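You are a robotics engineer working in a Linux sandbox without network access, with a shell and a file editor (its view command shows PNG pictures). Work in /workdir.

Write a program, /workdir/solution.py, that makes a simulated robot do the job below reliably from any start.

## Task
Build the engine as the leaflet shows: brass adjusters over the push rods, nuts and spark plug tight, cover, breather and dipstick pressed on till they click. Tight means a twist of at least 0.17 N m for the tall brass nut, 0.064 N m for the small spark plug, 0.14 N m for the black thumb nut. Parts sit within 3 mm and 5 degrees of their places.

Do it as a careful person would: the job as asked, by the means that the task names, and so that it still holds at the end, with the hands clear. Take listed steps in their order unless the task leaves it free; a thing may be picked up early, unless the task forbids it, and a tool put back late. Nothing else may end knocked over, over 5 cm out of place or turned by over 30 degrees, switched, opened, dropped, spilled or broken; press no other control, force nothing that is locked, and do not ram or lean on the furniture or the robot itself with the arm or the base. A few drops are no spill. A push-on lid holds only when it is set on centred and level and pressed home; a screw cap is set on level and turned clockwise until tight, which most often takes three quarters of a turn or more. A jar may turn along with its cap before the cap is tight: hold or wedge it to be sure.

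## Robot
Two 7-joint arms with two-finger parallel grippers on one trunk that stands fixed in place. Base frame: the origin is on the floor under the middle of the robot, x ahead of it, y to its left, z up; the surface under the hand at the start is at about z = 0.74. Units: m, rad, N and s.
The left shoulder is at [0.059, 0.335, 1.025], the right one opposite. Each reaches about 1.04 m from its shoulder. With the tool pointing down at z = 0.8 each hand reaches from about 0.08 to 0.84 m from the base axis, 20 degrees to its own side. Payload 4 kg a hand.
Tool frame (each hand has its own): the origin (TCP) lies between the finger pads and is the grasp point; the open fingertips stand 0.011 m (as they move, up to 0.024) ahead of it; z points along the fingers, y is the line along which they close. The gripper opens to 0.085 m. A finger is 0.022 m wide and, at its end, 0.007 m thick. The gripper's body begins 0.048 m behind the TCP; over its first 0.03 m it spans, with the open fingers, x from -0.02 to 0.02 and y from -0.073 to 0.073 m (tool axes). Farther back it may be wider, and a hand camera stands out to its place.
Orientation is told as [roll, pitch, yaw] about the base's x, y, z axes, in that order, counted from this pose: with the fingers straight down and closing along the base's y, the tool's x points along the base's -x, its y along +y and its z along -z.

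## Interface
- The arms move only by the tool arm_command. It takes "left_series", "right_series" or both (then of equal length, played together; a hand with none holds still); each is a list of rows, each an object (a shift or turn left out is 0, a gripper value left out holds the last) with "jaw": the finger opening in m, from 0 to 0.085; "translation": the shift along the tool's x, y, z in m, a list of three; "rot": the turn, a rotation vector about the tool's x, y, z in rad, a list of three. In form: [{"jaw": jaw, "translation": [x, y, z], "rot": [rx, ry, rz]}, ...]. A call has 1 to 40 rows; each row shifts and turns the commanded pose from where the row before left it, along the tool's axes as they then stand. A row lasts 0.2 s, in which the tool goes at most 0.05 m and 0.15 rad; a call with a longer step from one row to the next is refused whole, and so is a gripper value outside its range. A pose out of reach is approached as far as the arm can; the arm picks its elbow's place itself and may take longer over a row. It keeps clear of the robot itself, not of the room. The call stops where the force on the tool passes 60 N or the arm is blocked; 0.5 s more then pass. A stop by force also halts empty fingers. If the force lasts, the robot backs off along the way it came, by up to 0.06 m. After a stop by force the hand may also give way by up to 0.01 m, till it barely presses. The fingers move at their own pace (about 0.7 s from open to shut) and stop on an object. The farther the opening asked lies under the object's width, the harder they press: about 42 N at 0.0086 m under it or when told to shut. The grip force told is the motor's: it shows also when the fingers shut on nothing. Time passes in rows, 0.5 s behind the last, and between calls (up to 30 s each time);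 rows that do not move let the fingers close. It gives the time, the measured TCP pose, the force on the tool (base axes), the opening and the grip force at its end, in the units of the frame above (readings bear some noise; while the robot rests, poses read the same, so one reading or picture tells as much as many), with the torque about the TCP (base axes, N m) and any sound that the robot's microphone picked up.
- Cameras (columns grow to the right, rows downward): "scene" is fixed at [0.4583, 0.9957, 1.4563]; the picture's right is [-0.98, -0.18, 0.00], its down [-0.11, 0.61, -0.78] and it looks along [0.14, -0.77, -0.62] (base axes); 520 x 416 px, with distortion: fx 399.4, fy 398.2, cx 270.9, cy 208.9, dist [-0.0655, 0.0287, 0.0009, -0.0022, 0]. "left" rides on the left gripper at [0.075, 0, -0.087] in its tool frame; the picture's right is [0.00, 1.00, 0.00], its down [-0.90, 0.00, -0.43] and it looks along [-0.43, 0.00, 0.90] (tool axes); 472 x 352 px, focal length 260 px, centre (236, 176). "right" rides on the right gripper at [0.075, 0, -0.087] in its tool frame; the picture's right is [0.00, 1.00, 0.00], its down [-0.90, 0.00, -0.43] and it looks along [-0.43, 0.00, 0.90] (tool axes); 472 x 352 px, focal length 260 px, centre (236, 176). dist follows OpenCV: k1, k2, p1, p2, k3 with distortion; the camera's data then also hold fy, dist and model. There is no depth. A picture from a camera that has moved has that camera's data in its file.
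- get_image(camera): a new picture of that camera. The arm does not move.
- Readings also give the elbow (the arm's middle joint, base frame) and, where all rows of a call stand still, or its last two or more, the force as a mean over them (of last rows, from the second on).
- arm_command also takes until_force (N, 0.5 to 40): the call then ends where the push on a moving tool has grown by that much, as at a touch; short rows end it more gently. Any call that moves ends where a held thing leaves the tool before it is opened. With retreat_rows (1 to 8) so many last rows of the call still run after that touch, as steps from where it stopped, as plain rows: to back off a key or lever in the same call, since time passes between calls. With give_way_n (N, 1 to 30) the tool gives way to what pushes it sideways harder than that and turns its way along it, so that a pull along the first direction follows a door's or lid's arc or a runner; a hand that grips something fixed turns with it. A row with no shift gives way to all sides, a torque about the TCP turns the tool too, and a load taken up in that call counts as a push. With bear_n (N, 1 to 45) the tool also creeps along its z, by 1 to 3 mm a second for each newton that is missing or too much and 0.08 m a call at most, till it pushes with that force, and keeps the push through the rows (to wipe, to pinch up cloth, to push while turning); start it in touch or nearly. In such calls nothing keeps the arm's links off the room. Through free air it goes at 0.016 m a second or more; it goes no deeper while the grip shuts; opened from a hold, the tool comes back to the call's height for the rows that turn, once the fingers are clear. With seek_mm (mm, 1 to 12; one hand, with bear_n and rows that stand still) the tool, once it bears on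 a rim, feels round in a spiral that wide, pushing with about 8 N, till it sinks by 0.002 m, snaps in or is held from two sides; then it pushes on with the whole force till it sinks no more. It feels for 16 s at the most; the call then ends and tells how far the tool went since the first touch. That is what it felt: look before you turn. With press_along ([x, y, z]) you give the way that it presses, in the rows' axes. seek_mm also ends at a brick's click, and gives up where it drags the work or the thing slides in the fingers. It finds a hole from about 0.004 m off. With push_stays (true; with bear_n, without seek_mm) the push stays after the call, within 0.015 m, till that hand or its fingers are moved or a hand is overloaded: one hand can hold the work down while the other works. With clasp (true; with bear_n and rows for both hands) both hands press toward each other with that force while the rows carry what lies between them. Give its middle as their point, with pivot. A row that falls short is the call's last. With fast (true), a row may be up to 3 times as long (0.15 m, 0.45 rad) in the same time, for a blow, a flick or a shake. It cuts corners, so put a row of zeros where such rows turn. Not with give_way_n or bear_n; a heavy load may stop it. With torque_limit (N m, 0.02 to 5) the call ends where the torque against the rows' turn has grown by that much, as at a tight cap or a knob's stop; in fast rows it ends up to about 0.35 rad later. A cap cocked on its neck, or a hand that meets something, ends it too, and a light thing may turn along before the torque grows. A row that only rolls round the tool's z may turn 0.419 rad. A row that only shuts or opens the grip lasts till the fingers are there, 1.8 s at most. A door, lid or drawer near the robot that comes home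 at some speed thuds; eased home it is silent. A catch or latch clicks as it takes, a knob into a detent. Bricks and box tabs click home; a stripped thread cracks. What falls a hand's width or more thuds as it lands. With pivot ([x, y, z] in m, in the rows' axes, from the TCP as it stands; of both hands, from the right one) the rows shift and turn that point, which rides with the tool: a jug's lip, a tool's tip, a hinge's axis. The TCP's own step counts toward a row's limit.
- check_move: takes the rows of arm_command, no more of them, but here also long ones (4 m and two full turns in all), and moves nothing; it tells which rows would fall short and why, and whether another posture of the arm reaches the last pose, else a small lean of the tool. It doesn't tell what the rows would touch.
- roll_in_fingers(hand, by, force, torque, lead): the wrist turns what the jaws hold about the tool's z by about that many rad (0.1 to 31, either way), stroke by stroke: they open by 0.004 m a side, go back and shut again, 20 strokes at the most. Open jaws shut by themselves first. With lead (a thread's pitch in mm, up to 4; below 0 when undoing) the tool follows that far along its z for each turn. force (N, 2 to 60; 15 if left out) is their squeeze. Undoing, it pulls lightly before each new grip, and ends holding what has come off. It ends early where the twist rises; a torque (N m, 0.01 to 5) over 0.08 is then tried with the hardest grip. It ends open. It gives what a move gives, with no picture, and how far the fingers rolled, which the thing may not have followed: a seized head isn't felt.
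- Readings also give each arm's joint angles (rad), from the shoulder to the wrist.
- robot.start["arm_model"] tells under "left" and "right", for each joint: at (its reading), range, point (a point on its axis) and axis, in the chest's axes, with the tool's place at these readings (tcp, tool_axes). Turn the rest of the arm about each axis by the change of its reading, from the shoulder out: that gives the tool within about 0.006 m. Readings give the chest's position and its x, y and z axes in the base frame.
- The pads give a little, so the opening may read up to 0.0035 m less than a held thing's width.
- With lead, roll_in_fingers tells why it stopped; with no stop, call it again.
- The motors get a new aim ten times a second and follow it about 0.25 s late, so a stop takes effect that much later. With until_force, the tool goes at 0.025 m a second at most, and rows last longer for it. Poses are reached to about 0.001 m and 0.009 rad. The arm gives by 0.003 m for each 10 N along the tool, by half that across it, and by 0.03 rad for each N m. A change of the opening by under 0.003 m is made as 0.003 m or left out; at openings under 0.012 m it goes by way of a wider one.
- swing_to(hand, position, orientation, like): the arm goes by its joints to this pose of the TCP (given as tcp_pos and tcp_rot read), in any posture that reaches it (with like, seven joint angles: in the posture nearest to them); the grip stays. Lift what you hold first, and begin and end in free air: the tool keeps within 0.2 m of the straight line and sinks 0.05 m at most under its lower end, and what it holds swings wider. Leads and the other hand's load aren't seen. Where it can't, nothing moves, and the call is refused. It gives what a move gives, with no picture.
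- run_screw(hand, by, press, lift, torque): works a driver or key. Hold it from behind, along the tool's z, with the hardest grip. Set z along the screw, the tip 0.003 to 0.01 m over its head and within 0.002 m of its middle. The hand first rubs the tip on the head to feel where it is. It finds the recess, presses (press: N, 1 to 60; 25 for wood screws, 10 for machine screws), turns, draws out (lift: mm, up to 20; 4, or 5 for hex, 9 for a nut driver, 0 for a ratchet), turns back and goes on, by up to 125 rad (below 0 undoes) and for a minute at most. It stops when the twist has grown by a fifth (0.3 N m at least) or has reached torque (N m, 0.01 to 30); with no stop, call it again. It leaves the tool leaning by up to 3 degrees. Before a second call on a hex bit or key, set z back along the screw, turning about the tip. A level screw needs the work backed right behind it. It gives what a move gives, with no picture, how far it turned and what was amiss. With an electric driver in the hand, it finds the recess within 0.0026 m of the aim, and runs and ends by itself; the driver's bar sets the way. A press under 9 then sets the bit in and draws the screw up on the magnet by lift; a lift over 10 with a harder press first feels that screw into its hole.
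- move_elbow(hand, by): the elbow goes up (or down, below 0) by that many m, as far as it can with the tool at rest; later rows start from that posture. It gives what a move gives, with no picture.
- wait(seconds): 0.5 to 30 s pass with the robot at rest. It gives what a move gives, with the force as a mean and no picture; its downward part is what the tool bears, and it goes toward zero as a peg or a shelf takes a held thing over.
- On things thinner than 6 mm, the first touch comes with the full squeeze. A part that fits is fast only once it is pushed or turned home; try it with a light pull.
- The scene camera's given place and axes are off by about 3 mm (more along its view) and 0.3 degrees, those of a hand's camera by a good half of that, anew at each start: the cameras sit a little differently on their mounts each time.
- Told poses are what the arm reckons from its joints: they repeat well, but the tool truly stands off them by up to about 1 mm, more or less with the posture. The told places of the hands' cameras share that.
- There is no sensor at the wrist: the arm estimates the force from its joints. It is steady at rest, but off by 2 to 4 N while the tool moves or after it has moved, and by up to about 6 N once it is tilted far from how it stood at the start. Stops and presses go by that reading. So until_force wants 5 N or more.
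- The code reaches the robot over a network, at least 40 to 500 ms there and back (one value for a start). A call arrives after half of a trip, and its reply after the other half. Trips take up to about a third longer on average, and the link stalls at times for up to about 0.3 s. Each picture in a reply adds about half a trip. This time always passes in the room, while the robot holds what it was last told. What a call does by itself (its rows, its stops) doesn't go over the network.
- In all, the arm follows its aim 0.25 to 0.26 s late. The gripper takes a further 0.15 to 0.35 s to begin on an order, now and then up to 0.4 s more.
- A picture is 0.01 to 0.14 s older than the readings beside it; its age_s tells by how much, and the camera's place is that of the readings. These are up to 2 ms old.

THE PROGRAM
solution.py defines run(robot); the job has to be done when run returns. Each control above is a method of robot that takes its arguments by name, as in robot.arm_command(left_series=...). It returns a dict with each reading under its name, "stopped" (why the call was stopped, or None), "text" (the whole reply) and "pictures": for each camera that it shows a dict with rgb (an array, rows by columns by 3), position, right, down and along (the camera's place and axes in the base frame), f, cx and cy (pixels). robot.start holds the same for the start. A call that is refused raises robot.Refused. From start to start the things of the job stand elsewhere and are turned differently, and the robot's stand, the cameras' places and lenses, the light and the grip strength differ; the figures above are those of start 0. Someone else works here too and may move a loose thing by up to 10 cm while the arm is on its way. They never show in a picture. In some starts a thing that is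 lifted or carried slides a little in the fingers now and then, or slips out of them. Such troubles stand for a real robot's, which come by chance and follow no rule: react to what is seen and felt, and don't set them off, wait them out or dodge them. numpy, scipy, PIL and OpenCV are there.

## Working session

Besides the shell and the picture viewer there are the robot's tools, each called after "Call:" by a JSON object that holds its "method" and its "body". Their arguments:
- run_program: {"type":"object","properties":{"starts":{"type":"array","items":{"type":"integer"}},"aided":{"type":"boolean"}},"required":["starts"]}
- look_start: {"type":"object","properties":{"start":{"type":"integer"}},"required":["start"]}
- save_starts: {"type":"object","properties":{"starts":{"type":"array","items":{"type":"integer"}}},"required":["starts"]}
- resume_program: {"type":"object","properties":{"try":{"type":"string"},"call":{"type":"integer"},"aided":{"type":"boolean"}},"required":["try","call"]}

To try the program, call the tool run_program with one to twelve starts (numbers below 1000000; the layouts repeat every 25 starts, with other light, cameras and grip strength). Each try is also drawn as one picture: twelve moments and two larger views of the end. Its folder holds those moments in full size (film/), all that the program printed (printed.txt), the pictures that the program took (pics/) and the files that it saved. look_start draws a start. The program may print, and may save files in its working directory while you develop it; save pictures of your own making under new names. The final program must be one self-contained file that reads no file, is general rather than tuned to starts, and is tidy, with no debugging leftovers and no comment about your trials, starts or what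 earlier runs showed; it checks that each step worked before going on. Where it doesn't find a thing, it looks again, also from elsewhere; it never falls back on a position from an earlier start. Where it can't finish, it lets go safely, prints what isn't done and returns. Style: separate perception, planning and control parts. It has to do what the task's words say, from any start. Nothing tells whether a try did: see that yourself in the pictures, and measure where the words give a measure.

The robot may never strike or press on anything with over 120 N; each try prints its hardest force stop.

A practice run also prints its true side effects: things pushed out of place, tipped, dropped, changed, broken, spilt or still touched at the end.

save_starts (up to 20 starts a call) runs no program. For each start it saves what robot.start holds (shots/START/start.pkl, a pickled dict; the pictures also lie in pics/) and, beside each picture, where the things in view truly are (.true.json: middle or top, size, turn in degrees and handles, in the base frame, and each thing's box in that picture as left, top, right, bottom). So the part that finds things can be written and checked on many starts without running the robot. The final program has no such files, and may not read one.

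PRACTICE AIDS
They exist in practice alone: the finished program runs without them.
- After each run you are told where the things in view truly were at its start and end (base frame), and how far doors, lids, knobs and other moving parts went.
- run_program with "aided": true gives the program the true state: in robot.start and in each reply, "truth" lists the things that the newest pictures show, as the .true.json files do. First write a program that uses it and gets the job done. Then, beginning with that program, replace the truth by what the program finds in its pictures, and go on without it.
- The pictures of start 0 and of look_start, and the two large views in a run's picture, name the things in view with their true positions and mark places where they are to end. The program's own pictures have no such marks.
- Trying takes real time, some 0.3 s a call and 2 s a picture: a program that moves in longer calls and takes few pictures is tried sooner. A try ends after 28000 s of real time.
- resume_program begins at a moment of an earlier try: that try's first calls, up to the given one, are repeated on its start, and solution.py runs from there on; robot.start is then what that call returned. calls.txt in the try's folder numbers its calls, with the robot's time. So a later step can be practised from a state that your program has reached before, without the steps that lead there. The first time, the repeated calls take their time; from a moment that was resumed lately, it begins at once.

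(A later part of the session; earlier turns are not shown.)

```bash
cd /workdir && cat src/30_parts* src/35_steps*
```

```text
# --- The kit. A part's frame has its origin under the middle of its bore or axis, and lies
# --- parallel to the engine's once the part is fitted: z up, the push rods toward -x.

TABLE = 0.74
STUDS = [(x, y) for x in (30, -30) for y in (40, -40)]
VALVE_LINES = (10.5, -10.5)
ROCKER_STUD, PLUG_HOLE, OIL_TUBE, NIPPLE = (-22, 0), (30, 0), (-32, -108), (30, -108)


ROUND = 24  # the symmetry of a round part
UPRIGHT, LYING, UPSIDE_DOWN = np.eye(4), turn(y=-math.pi / 2), turn(x=math.pi)
ON_ANY_SIDE = (UPRIGHT, LYING, turn(y=math.pi / 2), turn(x=math.pi / 2), turn(x=-math.pi / 2), UPSIDE_DOWN)


class Part(Shape):
    """A named shape. symmetry counts the turns about z that leave it as it was; attitudes
    are the ways that it can lie, the usual one first; it may be set down in the first steady ones."""

    def __init__(self, name, *solids, spacing=1.2, symmetry=1, attitudes=(UPRIGHT,), steady=2):
        super().__init__(*solids, spacing=spacing)
        self.name, self.symmetry = name, symmetry
        self.rests = [shift(*-apply(attitude, self.middle)[:2], -apply(attitude, self.hull)[:, 2].min())
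                      @ attitude for attitude in attitudes]
        self.steady_rests = self.rests[:steady]

    def can_turn(self, place):
        """Whether a turn about the vertical makes a difference to it at this pose."""
        return self.symmetry != ROUND or abs(place[2, 2]) < 0.9

    def look_alikes(self, place):
        """The turns about the vertical after which it looks much the same, but is not."""
        if self.symmetry == ROUND:
            return (0, math.pi) if self.can_turn(place) else (0,)
        return np.arange(4 // self.symmetry) * math.pi / 2

    def seen_from_above(self, rest):
        """Coloured points on it and their colours, and points just outside its outline."""
        points, colours = self.visible_patches(rest, 10 * UP, most=40)
        edges = apply(rest, self.visible_edges(10 * rest[2, :3])[0])
        outline = cv2.convexHull(edges[:, :2].astype(np.float32))[:, 0]
        halo, tangents = along_outline(outline, 0.04)
        heights = edges[np.linalg.norm(edges[:, :2] - halo[:, None], axis=2).argmin(1), 2]
        halo = lifted(halo, heights) + np.cross(lifted(tangents), UP) * min(4 * MM + 0.1 * self.radius, 0.015)
        return points, colours, halo


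def flange(zs, **looks):
    return Solid((-60, 46), (-52, 52), zs, 8, **looks)


def plate(name, height, colour, *marks, **traits):
    """A flange with the bore, the push rods' window and the holes for the studs."""
    return Part(name, flange((0, height), colour=colour, edges="t"), hole(41.3, height), *marks,
                Solid((-51.3, -34.7), (-18.2, 18.2), (height, height), 3, edges="t"),
                *[hole(6.5, height, x, y) for x, y in STUDS], spacing=2.5, **traits)


def walls(xs, ys, zs, thickness):
    spans = [((x, x + thickness), ys) for x in (xs[0], xs[1] - thickness)]
    spans += [(xs, (y, y + thickness)) for y in (ys[0], ys[1] - thickness)]
    return [Solid(*span, zs, colour="metal", edges="") for span in spans]


CRANKCASE = Part(
    "crankcase",
    Solid((-79, 70), (-143, 124), (0, 6), colour="red", edges="tb"),
    Solid((-78, -68), (-50, 50), (5, 6.2), edges=""),
    Solid((-68, 58), (-62, 62), (6, 70), 14, edges=""),
    Solid((-54, 54), (-128, -50), (6, 46), 12, edges=""),
    flange((70, 80), colour="metal", edges="t"),
    rod(40.5, (80, 117), edges="ts"),
    rod(73.5, (-101.7, -77.7), 0, 46.7, colour="black", frame=ALONG_Y),
    rod(20, (-110, -62), 0, 46.7, edges="", frame=ALONG_Y),
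    rod(19.8, (46, 94.7), *OIL_TUBE, edges="ts"), hole(10.7, 94.7, *OIL_TUBE),
    rod(18, (46, 68), *NIPPLE, edges="ts"), rod(9.6, (68, 80), *NIPPLE, edges=""),
    *[hole(10.7, 80, -43, y) for y in VALVE_LINES],
    *[rod(11, (6, 12), x, y, edges="") for x in (-69, 60) for y in (-133, 114)],
    *[rod(5.5, (80, 177), x, y, edges="ts") for x, y in STUDS], spacing=3)
SOCKETS = [(105, 20, 12.3, 14), (63, 20, 12.3, 14), (21, 18, 10.5, 17),  # y, outside, inside, top
           (-21, 14.5, 6.5, 33), (-63, 14.5, 6.5, 33), (-105, 20, 11.5, 51)]
RACK = Part(
    "rack", Solid((-20.2, 20.2), (-124, 124), (0, 3.5), colour="slate", edges="t"),
    *[rod(outside, (3.5, top), 0, y, edges="ts" if top > 20 else "") for y, outside, _, top in SOCKETS],
    *[hole(inside, top, 0, y) for y, _, inside, top in SOCKETS], spacing=2.5)
GASKET_REST = Part(
    "gasket rest", Solid((-24, 24), (-126, 126), (0, 2), colour="wood", edges="t"),
    *[Solid((-45, 45), (y - 4, y + 4), (2, 12), colour="wood", edges="t") for y in (-97, -39, 39, 97)],
    spacing=4, symmetry=2)
LEAFLET = Part(
    "leaflet", Solid((0, 304), (-213, 213), (-2, 0), colour="white", edges="t", frame=turn(y=-60 * DEG)),
    Solid((5, 200), (-215, 215), (0, 8), edges=""), spacing=8)

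FOLLOWER = Part(
    "cam follower",
    rod(11.6, (0, 10), colour="metal", edges=""), rod(11.6, (10, 27), colour="metal", edges="s"),
    rod(11, (27, 28), colour="metal", edges="t"),
    spacing=1, symmetry=ROUND, attitudes=(UPRIGHT, LYING))
BASE_GASKET = plate("base gasket", 1.5, "yellow")
HEAD_GASKET = plate("head gasket", 1.5, "copper")
BARREL = plate("barrel", 56, "black", hole(44.5, 56))
HEAD = Part(
    "cylinder head", flange((0, 26), colour="metal", edges="t"), *[hole(6.5, 26, x, y) for x, y in STUDS],
    hole(9.5, 26, *PLUG_HOLE), hole(19, 26, *PLUG_HOLE), rod(5.5, (26, 69), *ROCKER_STUD, edges="ts"),
    *walls((-58, 14), (-24, 24), (26, 34), 4), *walls((-54.6, 10.6), (-20.5, 20.5), (26, 41.5), 2.7),
    Solid((-54.6, 10.6), (-20.5, 20.5), (41.5, 41.5), 3, edges="t"),
    Solid((-51.9, 7.9), (-17.8, 17.8), (41.5, 41.5), 1, edges="t"),
    *[hole(6, 26, -43, y) for y in VALVE_LINES], *[rod(15, (26, 41), 0, y, edges="t") for y in VALVE_LINES],
    spacing=2.5)
NUT = Part(
    "brass nut", rod(14.7, (0, 16.9), colour="yellow"), rod(22, (16.9, 30), colour="yellow"), hole(5.7, 30),
    symmetry=ROUND, attitudes=(LYING, UPRIGHT, UPSIDE_DOWN))
SPARK_PLUG = Part(
    "spark plug", rod(10, (0, 10), edges="bs"), rod(17, (10, 21), colour="metal", edges="ts"),
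    rod(12.2, (21, 40), colour="white", edges="s"), rod(11.8, (40, 55), colour="metal", edges="s"),
    rod(9.5, (55, 57), edges="t"), rod(5.8, (57, 66), colour="metal", edges="ts"),
    symmetry=ROUND, attitudes=(LYING,))
PUSH_ROD = Part(
    "push rod", rod(5.7, (1.5, 90.5), colour="metal", edges="s"), rod(3.8, (0, 92), colour="metal", edges="tb"),
    symmetry=ROUND, attitudes=(LYING,))
ROCKER = Part(
    "rocker", Solid((-8.1, 8.1), (-6.6, 6.6), (0, 32.3), 1.5, "metal", "t"), hole(5.9, 32.3),
    *[Solid(xs, (y - 3.8, y + 3.8), (-8, 0), colour="black", edges="t", frame=shift(z=0.030) @ turn(y=slope))
      for y in VALVE_LINES for xs, slope in (((-25, 1), -0.2), ((-1, 24), 0.2))],
    *[rod(7.8, (25, 30.4), -20.5, y, colour="yellow", edges="t") for y in VALVE_LINES])
THUMB_NUT = Part(
    "thumb nut", rod(14, (0, 3.5), colour="black", edges="b"), rod(21.7, (3.5, 14), colour="black"),
    hole(5.8, 14), symmetry=ROUND, attitudes=(UPRIGHT, LYING, UPSIDE_DOWN))
COVER = Part(
    "rocker cover", Solid((-35.6, 35.6), (-23.7, 23.7), (0, 43), 4, "red"),
    *[Solid((-27, 27), (y - 1.5, y + 1.5), (43, 45), edges="t") for y in (-12, -4, 4, 12)],
    spacing=2.5, symmetry=2, attitudes=ON_ANY_SIDE, steady=4)
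DIPSTICK = Part(
    "dipstick", rod(4.5, (0, 35.5), colour="metal", edges="s"), rod(11, (35.5, 44.5), colour="black", edges="s"),
    rod(19.3, (44.5, 62.5), colour="yellow", edges="bs"), rod(17, (62.5, 64), colour="yellow", edges="t"),
    symmetry=ROUND, attitudes=(LYING,))
BREATHER = Part(
    "breather", rod(17.4, (0, 10), colour="black", edges="bs"), rod(28.7, (10, 13), edges=""),
    rod(27.9, (13, 26), colour="blue", edges="bs"), rod(28.7, (26, 29.2), colour="metal", edges="t"),
    symmetry=ROUND, attitudes=(UPRIGHT, LYING, UPSIDE_DOWN))

# Where parts stand in the rack, as y and the height of the foot.
RACKED = {SPARK_PLUG: ((21, 7),), PUSH_ROD: ((-21, 5), (-63, 5))}
GASKETS, GASKET_LEVEL = (BASE_GASKET, HEAD_GASKET), 12 * MM


# --- How each part can be held, and the steps of the leaflet ---

@dataclass(eq=False)
class Hold:
    """The tool's pose and the pinched point in a part's frame, and the opening on it; the jaws
    may open wider by play. In a rough hold the part may turn as the fingers close."""
    tool: np.ndarray
    point: np.ndarray
    width: float
    play: float
    cost: float
    rough: bool = False


def holds(point, width, bites, yaws=(0,), pitches=(0,), play=14, cost=0.0):
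    """Holds about a point of a part, in mm and degrees. Each bite tells how far that point
    lies aside of the pads' middle and how far behind their tips."""
    deepest = max(depth for _, depth in bites)
    return [Hold(tool_pose(np.array(point) * MM, yaw * DEG, pitch * DEG)
                 @ shift(aside * MM, 0, depth * MM - fingertip(width * MM)),
                 np.array(point) * MM, width * MM, play * MM, cost + 0.06 * abs(aside) + 0.2 * (deepest - depth))
            for aside, depth in bites for yaw in yaws for pitch in pitches]


def either_way(*angles):
    return sorted({sign * angle for angle in angles for sign in (1, -1)})


BITES = ((0, 7), (5, 7), (-5, 7), (0, 4), (6, 2.5), (-6, 2.5))
SLANTS = either_way(0, 15, 30, 45, 60, 75, 90)
ANY_SLANT = SLANTS + either_way(105, 120, 135)
GASKET_HOLDS = holds((-55.6, 0, 0), 8.9, ((0, 5.5), (5, 5.5), (-5, 5.5), (0, -0.5)), either_way(90), play=6)
HOLDS = {
    FOLLOWER: holds((0, 0, 23), 11.8, BITES, pitches=SLANTS),
    BASE_GASKET: GASKET_HOLDS,
    BARREL: holds((-26.5, 0, 45), 14.9, ((0, 7),), either_way(90), play=6),
    HEAD_GASKET: GASKET_HOLDS,
    HEAD: holds((-8, 0, 27), 47.9, ((0, 0),), (0, 180)) + holds((-8, 0, 29), 47.9, ((0, 0),), (0, 180), (12, -12), cost=2),
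    NUT: holds((0, 0, 24), 22.1, BITES, pitches=ANY_SLANT),
    SPARK_PLUG: holds((0, 0, 48), 11.9, BITES, pitches=SLANTS),
    PUSH_ROD: (holds((0, 0, 84), 5.9, ((0, 7),), pitches=SLANTS)
               + holds((0, 0, 78), 5.9, ((0, 2.2),), pitches=(90, -90), cost=1)),
    ROCKER: holds((0, 0, 26), 28.4, ((0, 7), (0, 4), (7, 6), (-7, 6)), (0, 180), SLANTS),
    THUMB_NUT: (holds((0, 0, 10), 21.5, BITES, pitches=SLANTS)
                + holds((0, 0, 5), 21.5, ((0, 1),), pitches=(135, -135), cost=1)),
    COVER: (holds((0, 0, 34), 47.9, ((0, 10), (0, 5)), pitches=either_way(0, 15, 30, 45))
            + holds((0, 0, 22), 47.9, ((0, 3),), pitches=either_way(45, 90, 135), cost=1)
            + holds((0, 0, 22), 71.2, ((0, 3),), (90,), either_way(0, 45, 90, 135), play=12, cost=2)),
    DIPSTICK: holds((0, 0, 55), 19.3, BITES, pitches=SLANTS + either_way(105, 120)),
    BREATHER: holds((0, 0, 22), 28.4, BITES, pitches=ANY_SLANT),
}


class Step:
    """One part to fit. Heights are those of its foot in the engine's frame, in mm.

    The way in begins at the mouth. A light push takes the part down to rest, or else to its
    seat; from rest it is screwed on with the torque, or pressed on. It may fall the last
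    drop mm by itself. The host is the thing to aim by.
    """

    def __init__(self, part, at, seat, mouth, host, rest=None, drop=0, torque=None):
        self.part, self.host, self.torque = part, host, torque
        self.seat = shift(*np.array([*at, seat]) * MM)
        self.travel = 0.0 if rest is None else (rest - seat) * MM
        self.way_in, self.drop = (mouth - seat) * MM - self.travel, drop * MM


THREAD_PITCH = 1 * MM
STEPS = [
    *[Step(FOLLOWER, (-43, y), 63, 80, CRANKCASE, drop=8) for y in VALVE_LINES],
    Step(BASE_GASKET, (0, 0), 80, 177, CRANKCASE, drop=22),
    Step(BARREL, (0, 0), 81.5, 177, CRANKCASE),
    Step(HEAD_GASKET, (0, 0), 137.5, 177, CRANKCASE, drop=10),
    Step(HEAD, (0, 0), 139, 177, CRANKCASE),
    *[Step(NUT, STUDS[k], 165, 177, CRANKCASE, rest=171, torque=0.28) for k in (0, 3, 1, 2)],
    Step(SPARK_PLUG, PLUG_HOLE, 154, 165, HEAD, rest=159, torque=0.12),
    *[Step(PUSH_ROD, (-43, y), 91, 165, HEAD, drop=25) for y in VALVE_LINES],
    Step(ROCKER, ROCKER_STUD, 165, 208, HEAD, drop=4),
    Step(THUMB_NUT, ROCKER_STUD, 197, 208, HEAD, rest=203, torque=0.25),
    Step(COVER, ROCKER_STUD, 173, 181, HEAD, rest=175.5),
    Step(DIPSTICK, OIL_TUBE, 50, 59.2, CRANKCASE, rest=52.5),
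    Step(BREATHER, NIPPLE, 69.7, 80, CRANKCASE, rest=71.3),
]
```

```bash
cd /workdir && cat src/40_vision*
```

```text
# =============================================================================
# Perception: pictures, and finding shapes in them by their colours and edges.
# =============================================================================

class Picture:
    """A picture with its camera's pose and, once that is known, the gripper that shows in it."""

    def __init__(self, data):
        axes = np.column_stack([data["right"], data["down"], data["along"]])
        self.stand_at(pose(data["position"], Rotation.from_matrix(axes).as_matrix()))
        self.focal = data["f"]
        self.centre = np.array([data["cx"], data["cy"]]) - 0.5
        self.rgb = np.asarray(data["rgb"], np.float32)
        self.size = np.array(self.rgb.shape[1::-1])
        self.tones = cv2.GaussianBlur(np.log(self.rgb + 25), (0, 0), 0.5)
        self.gripper = None

    def stand_at(self, camera):
        self.camera, self.eye, self.to_camera = camera, camera[:3, 3], inverse(camera)

    def project(self, points):
        local = apply(self.to_camera, points)
        return local[..., :2] / np.maximum(local[..., 2:], 1e-3) * self.focal + self.centre

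    def frames(self, points, border=3):
        pixels = self.project(points)
        return ((pixels > border) & (pixels < self.size - 1 - border)).all(-1)

    def shows(self, points, things=()):
        """Which of the points are in the picture, hidden neither by the gripper nor by the things."""
        shown = self.frames(points)
        for screen in filter(None, [self.gripper, *things]):
            shown[shown] = ~screen.hides(points[shown], self.eye)
        return shown

    def share_of(self, shape, place, things=()):
        """How much (0 to 1) of the side that the shape turns to the camera is in view."""
        points = shape.visible_patches(place, self.eye, most=20)[0]
        return self.shows(points, things).sum() / max(len(points), 1)

    def outline(self, shape, place, things=()):
        """The edge points of the shape that show, with their pixels and normals in the picture."""
        points, tangents = shape.visible_edges(apply(inverse(place), self.eye))
        shown = self.shows(apply(place, points), things)
        points, tangents = points[shown], tangents[shown]
        pixels = self.project(apply(place, points))
        runs = unit(self.project(apply(place, points + 0.1 * MM * tangents)) - pixels)
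        return points, pixels, runs[:, ::-1] * [1, -1]

    @cached_property
    def colour_maps(self):
        """For each of the colours, how well each pixel matches it, with the mat as the yardstick."""
        logs = np.log(cv2.GaussianBlur(self.rgb, (0, 0), 0.6) + 8)
        tints = np.stack([logs[..., 0] - logs[..., 1], logs[..., 2] - logs[..., 1], logs[..., 1]])
        greenish = (np.abs(tints[0] + 0.22) < 0.11) & (np.abs(tints[1] + 0.18) < 0.13)
        mat = np.median(tints[:, greenish], 1) if greenish.mean() > 0.02 else np.array([-0.22, -0.18, 4.8])
        tints = (tints - mat[:, None, None]).astype(np.float32)
        maps = [np.prod([np.clip(0.5 + np.minimum(tint - low, high - tint) / softness, 0, 1)
                         for tint, (low, high), softness in zip(tints, ranges, (0.08, 0.08, 0.25))], 0)
                for ranges in COLOURS.values()]
        return np.array(maps, np.float16)

    def discounted(self, things):
        """The same picture, but where the things may account for the colours, these count for
        less, and the mat is not missed."""
        masks = {is_red: np.zeros(self.size[::-1], np.uint8) for is_red in (False, True)}
        for thing in [self.gripper, *things]:
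            for body in thing.shape.bodies:
                corners = apply(thing.pose, body.corners)
                if apply(self.to_camera, corners)[:, 2].min() > 0.01:
                    outline = cv2.convexHull(np.rint(self.project(corners)).astype(np.int32))
                    cv2.fillConvexPoly(masks[body.colour == "red"], outline, 1)
        anything, red = (cv2.dilate(mask, np.ones((5, 5))) > 0 for mask in masks.values())
        other = copy.copy(self)
        other.edge_maps, other.colour_maps = self.edge_maps, self.colour_maps.copy()
        for colour, layer in zip(COLOURS, other.colour_maps):
            layer[anything | red if colour == "red" else anything] *= 0.65
        other.colour_maps[COLOUR_NUMBERS["mat"], anything | red] = 0.8
        return other

    @cached_property
    def edge_maps(self):
        """For each of twelve normals, how clearly an edge runs across it at each pixel."""
        across, down = (cv2.Scharr(self.tones, cv2.CV_32F, *d) / 32 for d in ((1, 0), (0, 1)))
        xx, xy, yy = ((a * b).sum(2) for a, b in ((across, across), (across, down), (down, down)))
        angles = np.arange(12) * math.pi / 6
        maps = [((xx - yy) * math.cos(a) + 2 * xy * math.sin(a)) / (xx + yy + 0.06 ** 2) for a in angles]
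        return np.array([cv2.GaussianBlur(m, (0, 0), 0.8) for m in maps], np.float16)

    def look_up(self, maps, layers, points):
        """The maps' values, each point in its own layer, where the points fall."""
        pixels = np.clip(np.rint(self.project(points)), 0, self.size - 1).astype(int)
        return maps[layers, pixels[..., 1], pixels[..., 0]].astype(np.float32)

    def edge_scores(self, shape, place, shifts, things=()):
        """How well the shape's edges lie on the picture's after each shift, and how many show."""
        points, _, normals = self.outline(shape, place, things)
        if len(points) < 8:
            return np.zeros(len(shifts)), 0
        some = some_of(np.arange(len(points)), 160)
        layers = np.rint(np.arctan2(normals[some, 1], normals[some, 0]) * 12 / math.pi).astype(int) % 12
        moved = apply(place, points[some]) + shifts[:, None]
        return self.look_up(self.edge_maps, layers, moved).mean(1), len(points)

    def colour_scores(self, shape, place, shifts, things=()):
        """How well the shape's colours match the picture's after each shift, and how many show."""
        points, colours = shape.visible_patches(place, self.eye)
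        shown = self.shows(points, things)
        if not shown.any():
            return np.zeros(len(shifts)), 0
        return self.look_up(self.colour_maps, colours[shown], points[shown] + shifts[:, None]).mean(1), shown.sum()

    def nearest_edges(self, pixels, normals, reach):
        """For each pixel, how far along its normal an edge lies, and how clear that is (0 to 1)."""
        steps = np.arange(-2 * math.ceil(reach) - 2, 2 * math.ceil(reach) + 3) / 2
        lines = pixels[:, None] + steps[:, None] * normals[:, None]
        aside = normals[:, None, ::-1] * [1, -1]
        profiles = sum(sample(self.tones, lines + k * aside) for k in (-0.8, 0, 0.8)) / 3
        slopes = np.linalg.norm(profiles[:, 2:] - profiles[:, :-2], axis=2)
        before, here, after = slopes[:, :-2], slopes[:, 1:-1], slopes[:, 2:]
        clarity = np.where((here >= before) & (here > after), here ** 2 / (here ** 2 + 0.12 ** 2), 0)
        offsets = steps[2:-2] + 0.25 * (after - before) / np.maximum(2 * here - before - after, 1e-6)
        best = np.argmax(clarity * np.sqrt(here) * np.exp(-(steps[2:-2] / reach) ** 2), 1)
        rows = np.arange(len(pixels))
        return np.clip(offsets[rows, best], -reach - 1, reach + 1), clarity[rows, best]


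def sample(image, pixels):
    """The image's values at an array (rows by columns by 2) of pixels."""
    return cv2.remap(image, pixels.astype(np.float32), None, cv2.INTER_LINEAR,
                     borderMode=cv2.BORDER_REPLICATE)


def grid(spans, step, axes=np.eye(3)):
    """Shifts on a grid that reaches this far to both sides along each of the axes."""
    lines = [np.arange(-round(span / step), round(span / step) + 1) * step for span in spans]
    return np.stack(np.meshgrid(*lines), -1).reshape(-1, len(spans)) @ axes[:, :len(spans)].T


@dataclass
class Sighting:
    """A pose for a shape, with how well its edges and its colours (0 to 1) bear it out."""
    pose: np.ndarray
    edges: float
    colours: float

    @property
    def score(self):
        return math.sqrt(max(self.edges, 0) * self.colours)


class View:
    """What some pictures show between the things that are known to be there."""

    def __init__(self, pictures, things=()):
        self.pictures, self.things = list(pictures), list(things)

    def scores(self, shape, place, shifts=np.zeros((1, 3))):
        """How well the edges and how well the colours match after each of the shifts."""
        means = []
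        for measure in (Picture.edge_scores, Picture.colour_scores):
            results = [measure(picture, shape, place, shifts, self.things) for picture in self.pictures]
            total = sum((scores * count for scores, count in results), np.zeros(len(shifts)))
            means.append(total / max(sum(count for _, count in results), 1))
        return means

    def judge(self, shape, place):
        edges, colours = self.scores(shape, place)
        return Sighting(place, float(edges[0]), float(colours[0]))

    def best_of(self, shape, places, shifts, costs=0.0):
        """The best match among the poses after any of the shifts."""
        best = []
        for place in places:
            edges, colours = self.scores(shape, place, shifts)
            totals = edges + 0.5 * colours - costs
            best.append((totals.max(), shift(*shifts[totals.argmax()]) @ place))
        return max(best, key=lambda pair: pair[0])[1]

    def fit(self, shape, guess, freedom, about=None, reaches=(3, 2, 1.5, 1.5)):
        """Moves the shape from the guess until its edges lie on those of the pictures.

        freedom is the spread allowed in three shifts and three turns, in the axes of about
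        (by default the base's, at the shape's middle); 0 holds that one fixed.
        """
        about = shift(*apply(guess, shape.middle)) if about is None else about
        held, spread = inverse(about) @ guess, np.array(freedom, float)
        basis = np.diag(spread)[spread > 0]

        def placed(values):
            twist = values @ basis
            return about @ shift(*twist[:3]) @ turn(*twist[3:]) @ held

        values = np.zeros(len(basis))
        for reach in reaches:
            nudged = [placed(values + 0.01 * nudge) for nudge in np.eye(len(basis))]
            slopes, offsets, clarity = self._edge_offsets(shape, placed(values), nudged, reach)
            slopes, step = slopes / 0.01, np.zeros(len(basis))
            for _ in range(4):
                weights = clarity / (1 + ((offsets - slopes @ step) / (0.4 * reach)) ** 2) ** 2
                step = np.linalg.solve(slopes.T * weights @ slopes + np.eye(len(basis)),
                                       slopes.T @ (weights * offsets) - values)
            values = values + step
        return placed(values)

    def _edge_offsets(self, shape, place, nudged, reach):
        """For each edge point: how far each nudged pose moves it, and the edge found near it."""
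        rows = [(np.zeros((0, len(nudged))), np.zeros(0), np.zeros(0))]
        for picture in self.pictures:
            points, pixels, normals = picture.outline(shape, place, self.things)
            if len(points):
                moved = np.array([picture.project(apply(other, points)) - pixels for other in nudged])
                rows.append((np.sum(moved * normals, 2).T, *picture.nearest_edges(pixels, normals, reach)))
        return [np.concatenate(column) for column in zip(*rows)]

    def best_for(self, part, place, count=3):
        """The view through those of its pictures that show the part fullest and closest."""
        middle = apply(place, part.middle)

        def worth(picture):
            return picture.share_of(part, place, self.things) / np.linalg.norm(picture.eye - middle)

        return View(sorted(self.pictures, key=worth, reverse=True)[:count], self.things)

    def settle(self, part, place, reach, spin):
        """A sighting of a part that rests within reach and within the angle spin of this pose."""
        turns = part.can_turn(place)
        while True:
            middle, step = apply(place, part.middle), max(reach / 7, 0.6 * MM)
            angles = np.linspace(-spin, spin, 5) if turns else [0]
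            places = [spun(place, angle, middle) for angle in angles]
            place = self.best_of(part, places, grid([reach] * 2, step))
            if reach < 7 * MM and (spin < 0.15 or not turns):
                break
            reach, spin = reach / 2, spin / 2.5
        return self.judge(part, self.fit(part, place, (3 * MM, 3 * MM, 0, 0, 0, 0.05 * turns)))

    def candidates(self, part, rest, spots, most):
        """Rough poses, the likeliest first, for the part lying like rest on one of the spots:
        its colours show inside its outline, and the mat outside."""
        points, colours, halo = part.seen_from_above(rest)
        main = np.bincount(colours).argmax()
        own = points[colours == main]
        anchor = own[np.argmin(np.linalg.norm(own - own.mean(0), axis=1) + 1.2 * np.maximum(own[:, 2] - 0.06, 0))]
        centring = shift(-anchor[0], -anchor[1], 0)
        seen = self._matches(spots + UP * anchor[2], main)
        likely = np.nansum(seen, 0) > 0.3 * np.maximum(np.isfinite(seen).sum(0), 1)
        spots, shown = spots[likely], np.isfinite(seen[:, likely])
        if not len(spots):
            return []
        count = max(24, round(part.radius / (5 * MM))) if part.can_turn(rest) else 1
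        frames = [turn(z=2 * math.pi * k / count) @ centring for k in range(count)]
        scores = np.array([self._mean_match(spots, shown, apply(frame, points), colours)
                           * self._mean_match(spots, shown, apply(frame, halo), COLOUR_NUMBERS["mat"])
                           for frame in frames])
        found = []
        while len(found) < most and scores.max() > 0.15:
            row, column = np.unravel_index(scores.argmax(), scores.shape)
            found.append(shift(*spots[column]) @ frames[row] @ rest)
            scores[:, np.linalg.norm(spots - spots[column], axis=1) < min(0.5 * part.radius, 0.04)] = 0
        return found

    def _matches(self, points, colour):
        """For each picture and point, how well it has the colour; not a number where it is hidden."""
        matches = np.array([picture.look_up(picture.colour_maps, colour, points) for picture in self.pictures])
        promising = matches.max(0) > 0.4
        for picture, row in zip(self.pictures, matches):
            shown = promising.copy()
            shown[promising] = picture.shows(points[promising], self.things)
            row[~shown] = np.nan
        return matches

    def _mean_match(self, spots, shown, offsets, colours):
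        """For each spot, how well the points round it have their colours in the pictures that show it."""
        total, count = np.zeros(len(spots)), np.full(len(spots), 0.3 * len(offsets))
        for picture, mask in zip(self.pictures, shown):
            probes = spots[mask, None] + offsets
            inside = picture.frames(probes)
            total[mask] += np.sum(picture.look_up(picture.colour_maps, colours, probes) * inside, 1)
            count[mask] += inside.sum(1)
        return total / count

    def search(self, part, rest, spots, most):
        """Sightings, one by one, of the part lying like rest on one of the spots."""
        for rough in self.candidates(part, rest, spots, most):
            yield self.best_for(part, rough).identify(part, rough, min(3 * MM + part.radius / 4, 0.025))

    def identify(self, part, rough, reach):
        """A sighting of the part within reach of the rough pose, which may be the wrong way round."""
        guesses = [spun(rough, angle, apply(rough, part.middle)) for angle in part.look_alikes(rough)]
        return max((self.settle(part, guess, reach, min(reach / part.radius, 0.4)) for guess in guesses),
                   key=lambda sighting: sighting.score)


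class Camera:
    """A hand's camera. It sits a little off the place that its pictures tell."""

    def __init__(self):
        self.told_mount = self.mount = CAMERA_MOUNT
        self.calibrated = False

    def calibrate(self, shots, tools):
        """Learns the true mount from how the open fingers show in shots from these tool poses."""
        view = View(Picture(shot) for shot in shots)
        told = [apply(inverse(tool), picture.eye) for tool, picture in zip(tools, view.pictures)]
        self.told_mount = pose(np.mean(told, 0), CAMERA_MOUNT[:3, :3])
        for picture in view.pictures:
            picture.stand_at(CAMERA_MOUNT)
        shifts = grid([9 * MM] * 3, 0.75 * MM)
        scores = sum(picture.edge_scores(OPEN_PADS, np.eye(4), shifts)[0] for picture in view.pictures)
        pads = view.fit(OPEN_PADS, shift(*shifts[scores.argmax()]), [20 * MM] * 3 + [0.002] * 3,
                        reaches=(2, 1.5, 1.5, 1.5))
        self.mount, self.calibrated = inverse(pads) @ CAMERA_MOUNT, True

    def picture(self, shot, opening):
        picture = Picture(shot)
        tool = picture.camera @ inverse(self.told_mount)
        picture.stand_at(tool @ self.mount)
        picture.gripper = Thing(fingers(round(opening / MM)), tool)
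        return picture


def sight_load(picture, load):
    """A sighting, in the tool's frame, of the load. Its weight may have slid it between the pads
    or swung it, either as it was lifted or as it hangs now."""
    view, tool, part = View([picture]), picture.gripper.pose, load.shape
    slides, options = np.arange(-3, 11) * MM, []
    for down in (load.down, -tool[2, :3]):
        shifts = slides[:, None] * (tool[:3, :3] @ unit(down * [1, 0, 1]))
        for place, angle in load.droops(down):
            edges, colours = view.scores(part, tool @ place, shifts)
            totals = edges + 0.5 * colours - 8 * abs(slides) - 0.3 * angle - 0.07 * (abs(slides) + angle > 0)
            options.append((totals.max(), shift(*shifts[totals.argmax()]) @ tool @ place))
    best = max(options, key=lambda option: option[0])[1]
    stayed = np.allclose(best, tool @ load.pose)
    freedom = (0.5 * MM, 0.1 * MM, 0.5 * MM, 0.001, 0.003, 0.001) if stayed else (MM, 0.3 * MM, MM, 0.02, 0.02, 0.005)
    sighting = view.judge(part, view.fit(part, best, freedom, about=tool @ shift(*load.pinch)))
    return Sighting(inverse(tool) @ sighting.pose, sighting.edges, sighting.colours)
```

```bash
cd /workdir && cat src/45_world* src/50_kin*
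```

```text
class HeightMap:
    """How high the things reach at each place of the bench, each grown sideways by a margin."""

    CORNER, EXTENT = np.array([0.1, -0.8]), np.array([1.0, 1.7])

    def __init__(self, things, margin, floor=TABLE):
        self.cell = max(margin / 4, MM)
        self.heights = np.full((self.EXTENT / self.cell).astype(int), floor, np.float32)
        for thing in things:
            points = apply(thing.pose, thing.shape.skin)
            np.maximum.at(self.heights, self._cells(points), points[:, 2].astype(np.float32))
        size = 2 * round(margin / self.cell) + 1
        disc = cv2.getStructuringElement(cv2.MORPH_ELLIPSE if size > 3 else cv2.MORPH_RECT, (size, size))
        self.heights = cv2.dilate(self.heights, disc)

    def _cells(self, points):
        return tuple(np.clip(((points[..., axis] - self.CORNER[axis]) / self.cell).astype(np.int32),
                             0, self.heights.shape[axis] - 1) for axis in (0, 1))

    def under(self, points):
        return self.heights[self._cells(points)]

    def clearance(self, frames, points):
        """For each of the frames, how far its points stay above the things."""
        frames = np.asarray(frames, np.float32).reshape(-1, 4, 4)
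        least = [np.zeros(0)]
        for first in range(0, len(frames), 100):
            batch = frames[first:first + 100]
            placed = points.astype(np.float32) @ batch[:, :3, :3].transpose(0, 2, 1) + batch[:, None, :3, 3]
            least.append((placed[..., 2] - self.under(placed)).min(1))
        return np.concatenate(least)


class Bench:
    """What is known to be where, and how pictures bring that up to date."""

    MIDDLE, SPANS = np.array([0.61, 0.05, TABLE]), (0.39, 0.68)
    FIXTURES = (CRANKCASE, LEAFLET, RACK, GASKET_REST)
    SEARCH_ORDER = (CRANKCASE, LEAFLET, RACK, *GASKETS, GASKET_REST, BARREL, HEAD, COVER, SPARK_PLUG, PUSH_ROD,
                    BREATHER, DIPSTICK, NUT, ROCKER, THUMB_NUT, FOLLOWER)
    SURE, DOUBTFUL, FAINT = 0.55, 0.4, 0.33  # scores of sightings

    def __init__(self):
        self.fixed, self.loose = [], []
        self.dismissed = []  # where things have been taken from, or were not borne out

    def things(self, without=None):
        return [thing for thing in self.fixed + self.loose if thing is not without]

    def the(self, part):
        """The fixture or the fitted part of this kind."""
        return next((thing for thing in self.fixed if thing.shape is part), None)

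    def missing(self):
        """How many of each part are neither fitted nor known to lie somewhere."""
        return Counter(step.part for step in STEPS) - Counter(thing.shape for thing in self.things())

    def sockets(self, part):
        """The poses in which a part of this kind may stand in the rack."""
        rack = self.the(RACK)
        return [rack.pose @ shift(0, y * MM, foot * MM) for y, foot in RACKED.get(part, ())] if rack else []

    def is_racked(self, thing):
        return any(gap(socket, thing.pose)[0] < MM for socket in self.sockets(thing.shape))

    def forget(self, thing):
        """Takes a loose thing off the list; sightings at its place count for less from now on."""
        self.loose.remove(thing)
        self.dismissed.append(Thing(thing.shape, thing.pose))

    # --- Finding things ---

    def search(self, pictures, around=MIDDLE, spans=SPANS):
        """Adds what is missing, as far as the pictures show it in this area."""
        for part in self.SEARCH_ORDER:
            count = int(not self.the(part)) if part in self.FIXTURES else self.missing()[part]
            for sighting in self._sightings(part, count, pictures, around, spans) if count else ():
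                thing = Thing(part, sighting.pose)
                if count and sighting.score > self.FAINT and not self._overlaps(thing):
                    (self.fixed if part in self.FIXTURES else self.loose).append(thing)
                    count -= 1

    def _sightings(self, part, count, pictures, around, spans):
        """Sightings of the part, the best first; other attitudes than the usual one are tried at need."""
        things = self.things()
        view = View([picture.discounted(things) for picture in pictures], things)
        spots = self._spots(part, around, spans)
        rests = [raised(UPRIGHT, GASKET_LEVEL)] * (part in GASKETS) + part.rests
        if self.sockets(part):
            usual = [View(pictures, things).best_for(part, socket).judge(part, socket)
                     for socket in self.sockets(part) if not self._overlaps(Thing(part, socket))]
        else:
            usual = self._enough(part, count, view.search(part, rests.pop(0), spots, count + 20))
        ranked = [(self._credit(part, sighting) + 0.15, sighting) for sighting in usual]
        count -= sum(rank > self.SURE + 0.15 for rank, _ in ranked)
        for rest in rests if count > 0 else ():
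            ranked += [(self._credit(part, sighting), sighting)
                       for sighting in self._enough(part, count, view.search(part, rest, spots, count + 6))]
        return [sighting for _, sighting in sorted(ranked, key=lambda pair: -pair[0])]

    def _enough(self, part, count, sightings):
        """The sightings up to where this many are sure and a few more have been compared."""
        taken = []
        for sighting in sightings:
            taken.append(sighting)
            if len(taken) > count + 2 and sum(self._credit(part, one) > self.SURE for one in taken) >= count:
                break
        return taken

    def _credit(self, part, sighting):
        middle = apply(sighting.pose, part.middle)
        dismissals = sum(other.shape is part and other.distance(middle) < 5 * MM for other in self.dismissed)
        return sighting.score - 0.15 * dismissals

    def _spots(self, part, around, spans):
        """Places where the part could lie: on the mat, or on something hardly higher."""
        spots = around + grid(spans, np.clip(part.radius / 7, 2.5 * MM, 12 * MM))
        supports = [] if part in self.FIXTURES else self.things(without=self.the(GASKET_REST))
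        spots[:, 2] = HeightMap(supports, MM).under(spots)
        spots = spots[spots[:, 2] < TABLE + 7 * MM]
        leaflet = self.the(LEAFLET)
        return spots[leaflet.distance(spots) > 8 * MM] if leaflet else spots

    def _overlaps(self, thing):
        points = apply(thing.pose, some_of(thing.shape.skin, 200))
        return any(np.mean(other.distance(points) < 0) > 0.2 for other in self.loose)

    # --- Keeping track of things ---

    def in_view(self, picture, share=0.8):
        """The loose things of which the picture should show this much."""
        return [thing for thing in self.loose
                if picture.share_of(thing.shape, thing.pose, self.things(without=thing)) > share]

    def review(self, thing, pictures, reach=6 * MM, either_way=False, least=DOUBTFUL):
        """Corrects the pose of a loose thing if the pictures show it within reach. True if they do.
        What stands in the rack is mostly hidden by it, and is left for the fingers to confirm."""
        part, view = thing.shape, View(pictures, self.things(without=thing))
        if self.is_racked(thing):
            self.refine(thing, pictures)
            return True
        if either_way:
            sighting = view.identify(part, thing.pose, reach)
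        else:
            sighting = view.settle(part, thing.pose, reach, reach / part.radius)
        if sighting.score > least:
            thing.pose = sighting.pose
        return sighting.score > least

    def refine(self, thing, pictures):
        """Fits the pose of a thing to the pictures. What stands in the rack goes by the rack."""
        racked = list(filter(self.is_racked, self.loose))
        leader, riders = (self.the(RACK), racked) if thing in racked else (thing, [])
        view = View(pictures, self.things(without=leader))
        freedom = (3 * MM, 3 * MM, 0, 0, 0, 0.03 * leader.shape.can_turn(leader.pose))
        correction = view.fit(leader.shape, leader.pose, freedom) @ inverse(leader.pose)
        for moved in (leader, *riders):
            moved.pose = correction @ moved.pose

    # --- The engine ---

    def seat(self, step):
        return self.the(CRANKCASE).pose @ step.seat

    def drift(self, host, picture, others=()):
        """The small shift from where the host is held to be to where this picture shows it."""
        thing = self.the(host)
        view = View([picture], [*self.things(without=thing), *others])
        seen = view.fit(host, thing.pose, (0.7 * MM, 0.7 * MM, 0.3 * MM, 0, 0, 0.004))
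        return seen @ inverse(thing.pose)

    def sight_at(self, part, places, pictures):
        """The best sighting of the part close to one of these poses on the engine."""
        view = View(pictures, self.things())
        freedom = (MM, MM, 2 * MM, 0.01, 0.01, 0.03 * part.can_turn(places[0]))
        return max((view.judge(part, view.fit(part, place, freedom)) for place in places),
                   key=lambda sighting: sighting.score)


# =============================================================================
# Planning: what the arms can reach.
# =============================================================================

class Kinematics:
    """One arm as shoulder, elbow and wrist, with the elbow free to swivel about their line."""

    LIMITS = np.array([3.05, 2.19, 3.05, 2.53, 3.05, 2.04, 3.05])
    UPPER_ARM, FOREARM, HAND = 0.4208, 0.3143, 0.309

    def __init__(self, start, side):
        chest = np.array(start["chest position"])
        points = np.array(start["arm_model"][side]["point"]) + chest
        self.shoulder = np.array([points[0, 0], points[0, 1], points[1, 2]])
        self.outward = 1 if side == "left" else -1
        self.handy = np.array([0.48, 0.2 * self.outward, TABLE])
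        self.parking = tool_pose((0.42, 0.68 * self.outward, 1.0), 150 * DEG * self.outward)
        self.signs = np.array([-1, 1, 1, 1, 1, 1, 1] if side == "left" else [1, 1, -1, 1, -1, 1, -1])

    def wrists(self, tools):
        """The way from the shoulder to the wrist for each of the tool poses."""
        tools = np.asarray(tools).reshape(-1, 4, 4)
        return tools[:, :3, 3] - self.HAND * tools[:, :3, 2] - self.shoulder

    def solve(self, tools, swivel=0.3):
        """The joint angles and the reach to spare for each of the tool poses."""
        tools, to_wrist = np.asarray(tools).reshape(-1, 4, 4), self.wrists(tools)
        span, along = np.linalg.norm(to_wrist, axis=1), unit(to_wrist)
        upward = unit(UP - along * along[:, 2:])
        sideways = self.outward * np.cross(upward, along)
        spare = self.UPPER_ARM + self.FOREARM - span
        span = np.clip(span, 0.15, self.UPPER_ARM + self.FOREARM - 0.001)
        foot = (self.UPPER_ARM ** 2 - self.FOREARM ** 2 + span ** 2) / (2 * span)
        height = np.sqrt(self.UPPER_ARM ** 2 - foot ** 2)
        out = math.cos(swivel) * upward + math.sin(swivel) * sideways
        upper = along * foot[:, None] + out * height[:, None]
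        fore = unit(along * span[:, None] - upper)
        hinge = unit(np.cross(upper, fore))
        hand = np.stack([np.cross(hinge, fore), hinge, fore], 1) @ tools[:, :3, :3]
        level = unit(np.cross(UP, upper))
        angles = np.stack([
            np.arctan2(upper[:, 1], upper[:, 0]),
            np.arccos(np.clip(unit(upper)[:, 2], -1, 1)),
            np.arctan2(np.sum(np.cross(level, hinge) * unit(upper), 1), np.sum(level * hinge, 1)),
            np.arccos(np.clip(np.sum(unit(upper) * fore, 1), -1, 1)),
            np.arctan2(hand[:, 1, 2], hand[:, 0, 2]),
            np.arccos(np.clip(hand[:, 2, 2], -1, 1)),
            np.arctan2(-hand[:, 2, 1], hand[:, 2, 0])], 1)
        return angles * self.signs, spare

    def ease(self, tools, roll_matters=True):
        """From 1 (comfortable) down to 0 (at the arm's limits) and below, for each tool pose."""
        angles, spare = self.solve(tools)
        room = self.LIMITS - np.abs(angles)
        lean = angles[:, 1] * np.cos(angles[:, 2])  # at 0 the shoulder may turn over
        off_chest = np.linalg.norm(self.wrists(tools)[:, ::2], axis=1)
        terms = [spare / 0.05, (off_chest - 0.17) / 0.1, (lean - 0.1) / 0.2, (room[:, 3] - 0.1) / 0.3,
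                 (room[:, 4] - 0.7) / 0.6, (room[:, 5] - 0.05) / 0.2, (angles[:, 5] - 0.3) / 0.3]
        if roll_matters:
            terms.append((room[:, 6] - 0.2) / 0.5)
        return np.minimum(np.min(terms, 0), 1.0)

    def elbow_sag(self, tool, joints):
        """How far the elbow is under its highest place for this tool pose."""
        return self.UPPER_ARM * (math.cos(self.solve(tool, swivel=0)[0][0, 1]) - math.cos(joints[1]))

    def way(self, start, roll, targets, step):
        """Poses straight from target to target, rolling the way that keeps the last joint,
        now at roll, off its stops."""
        poses = [start]
        for target in targets:
            options = []
            for turns in (0, 1, -1):
                leg = glide(poses[-1], target, step, extra_turns=turns)
                rolls = np.unwrap(self.solve([poses[-1]] + leg)[0][:, 6])
                rolls += roll - rolls[0]
                options.append((max(np.abs(rolls[1:]).max(), self.LIMITS[6] - 0.1), len(leg), leg, rolls[-1]))
            _, _, leg, roll = min(options, key=lambda option: option[:2])
            poses += leg
        return poses[1:]
```

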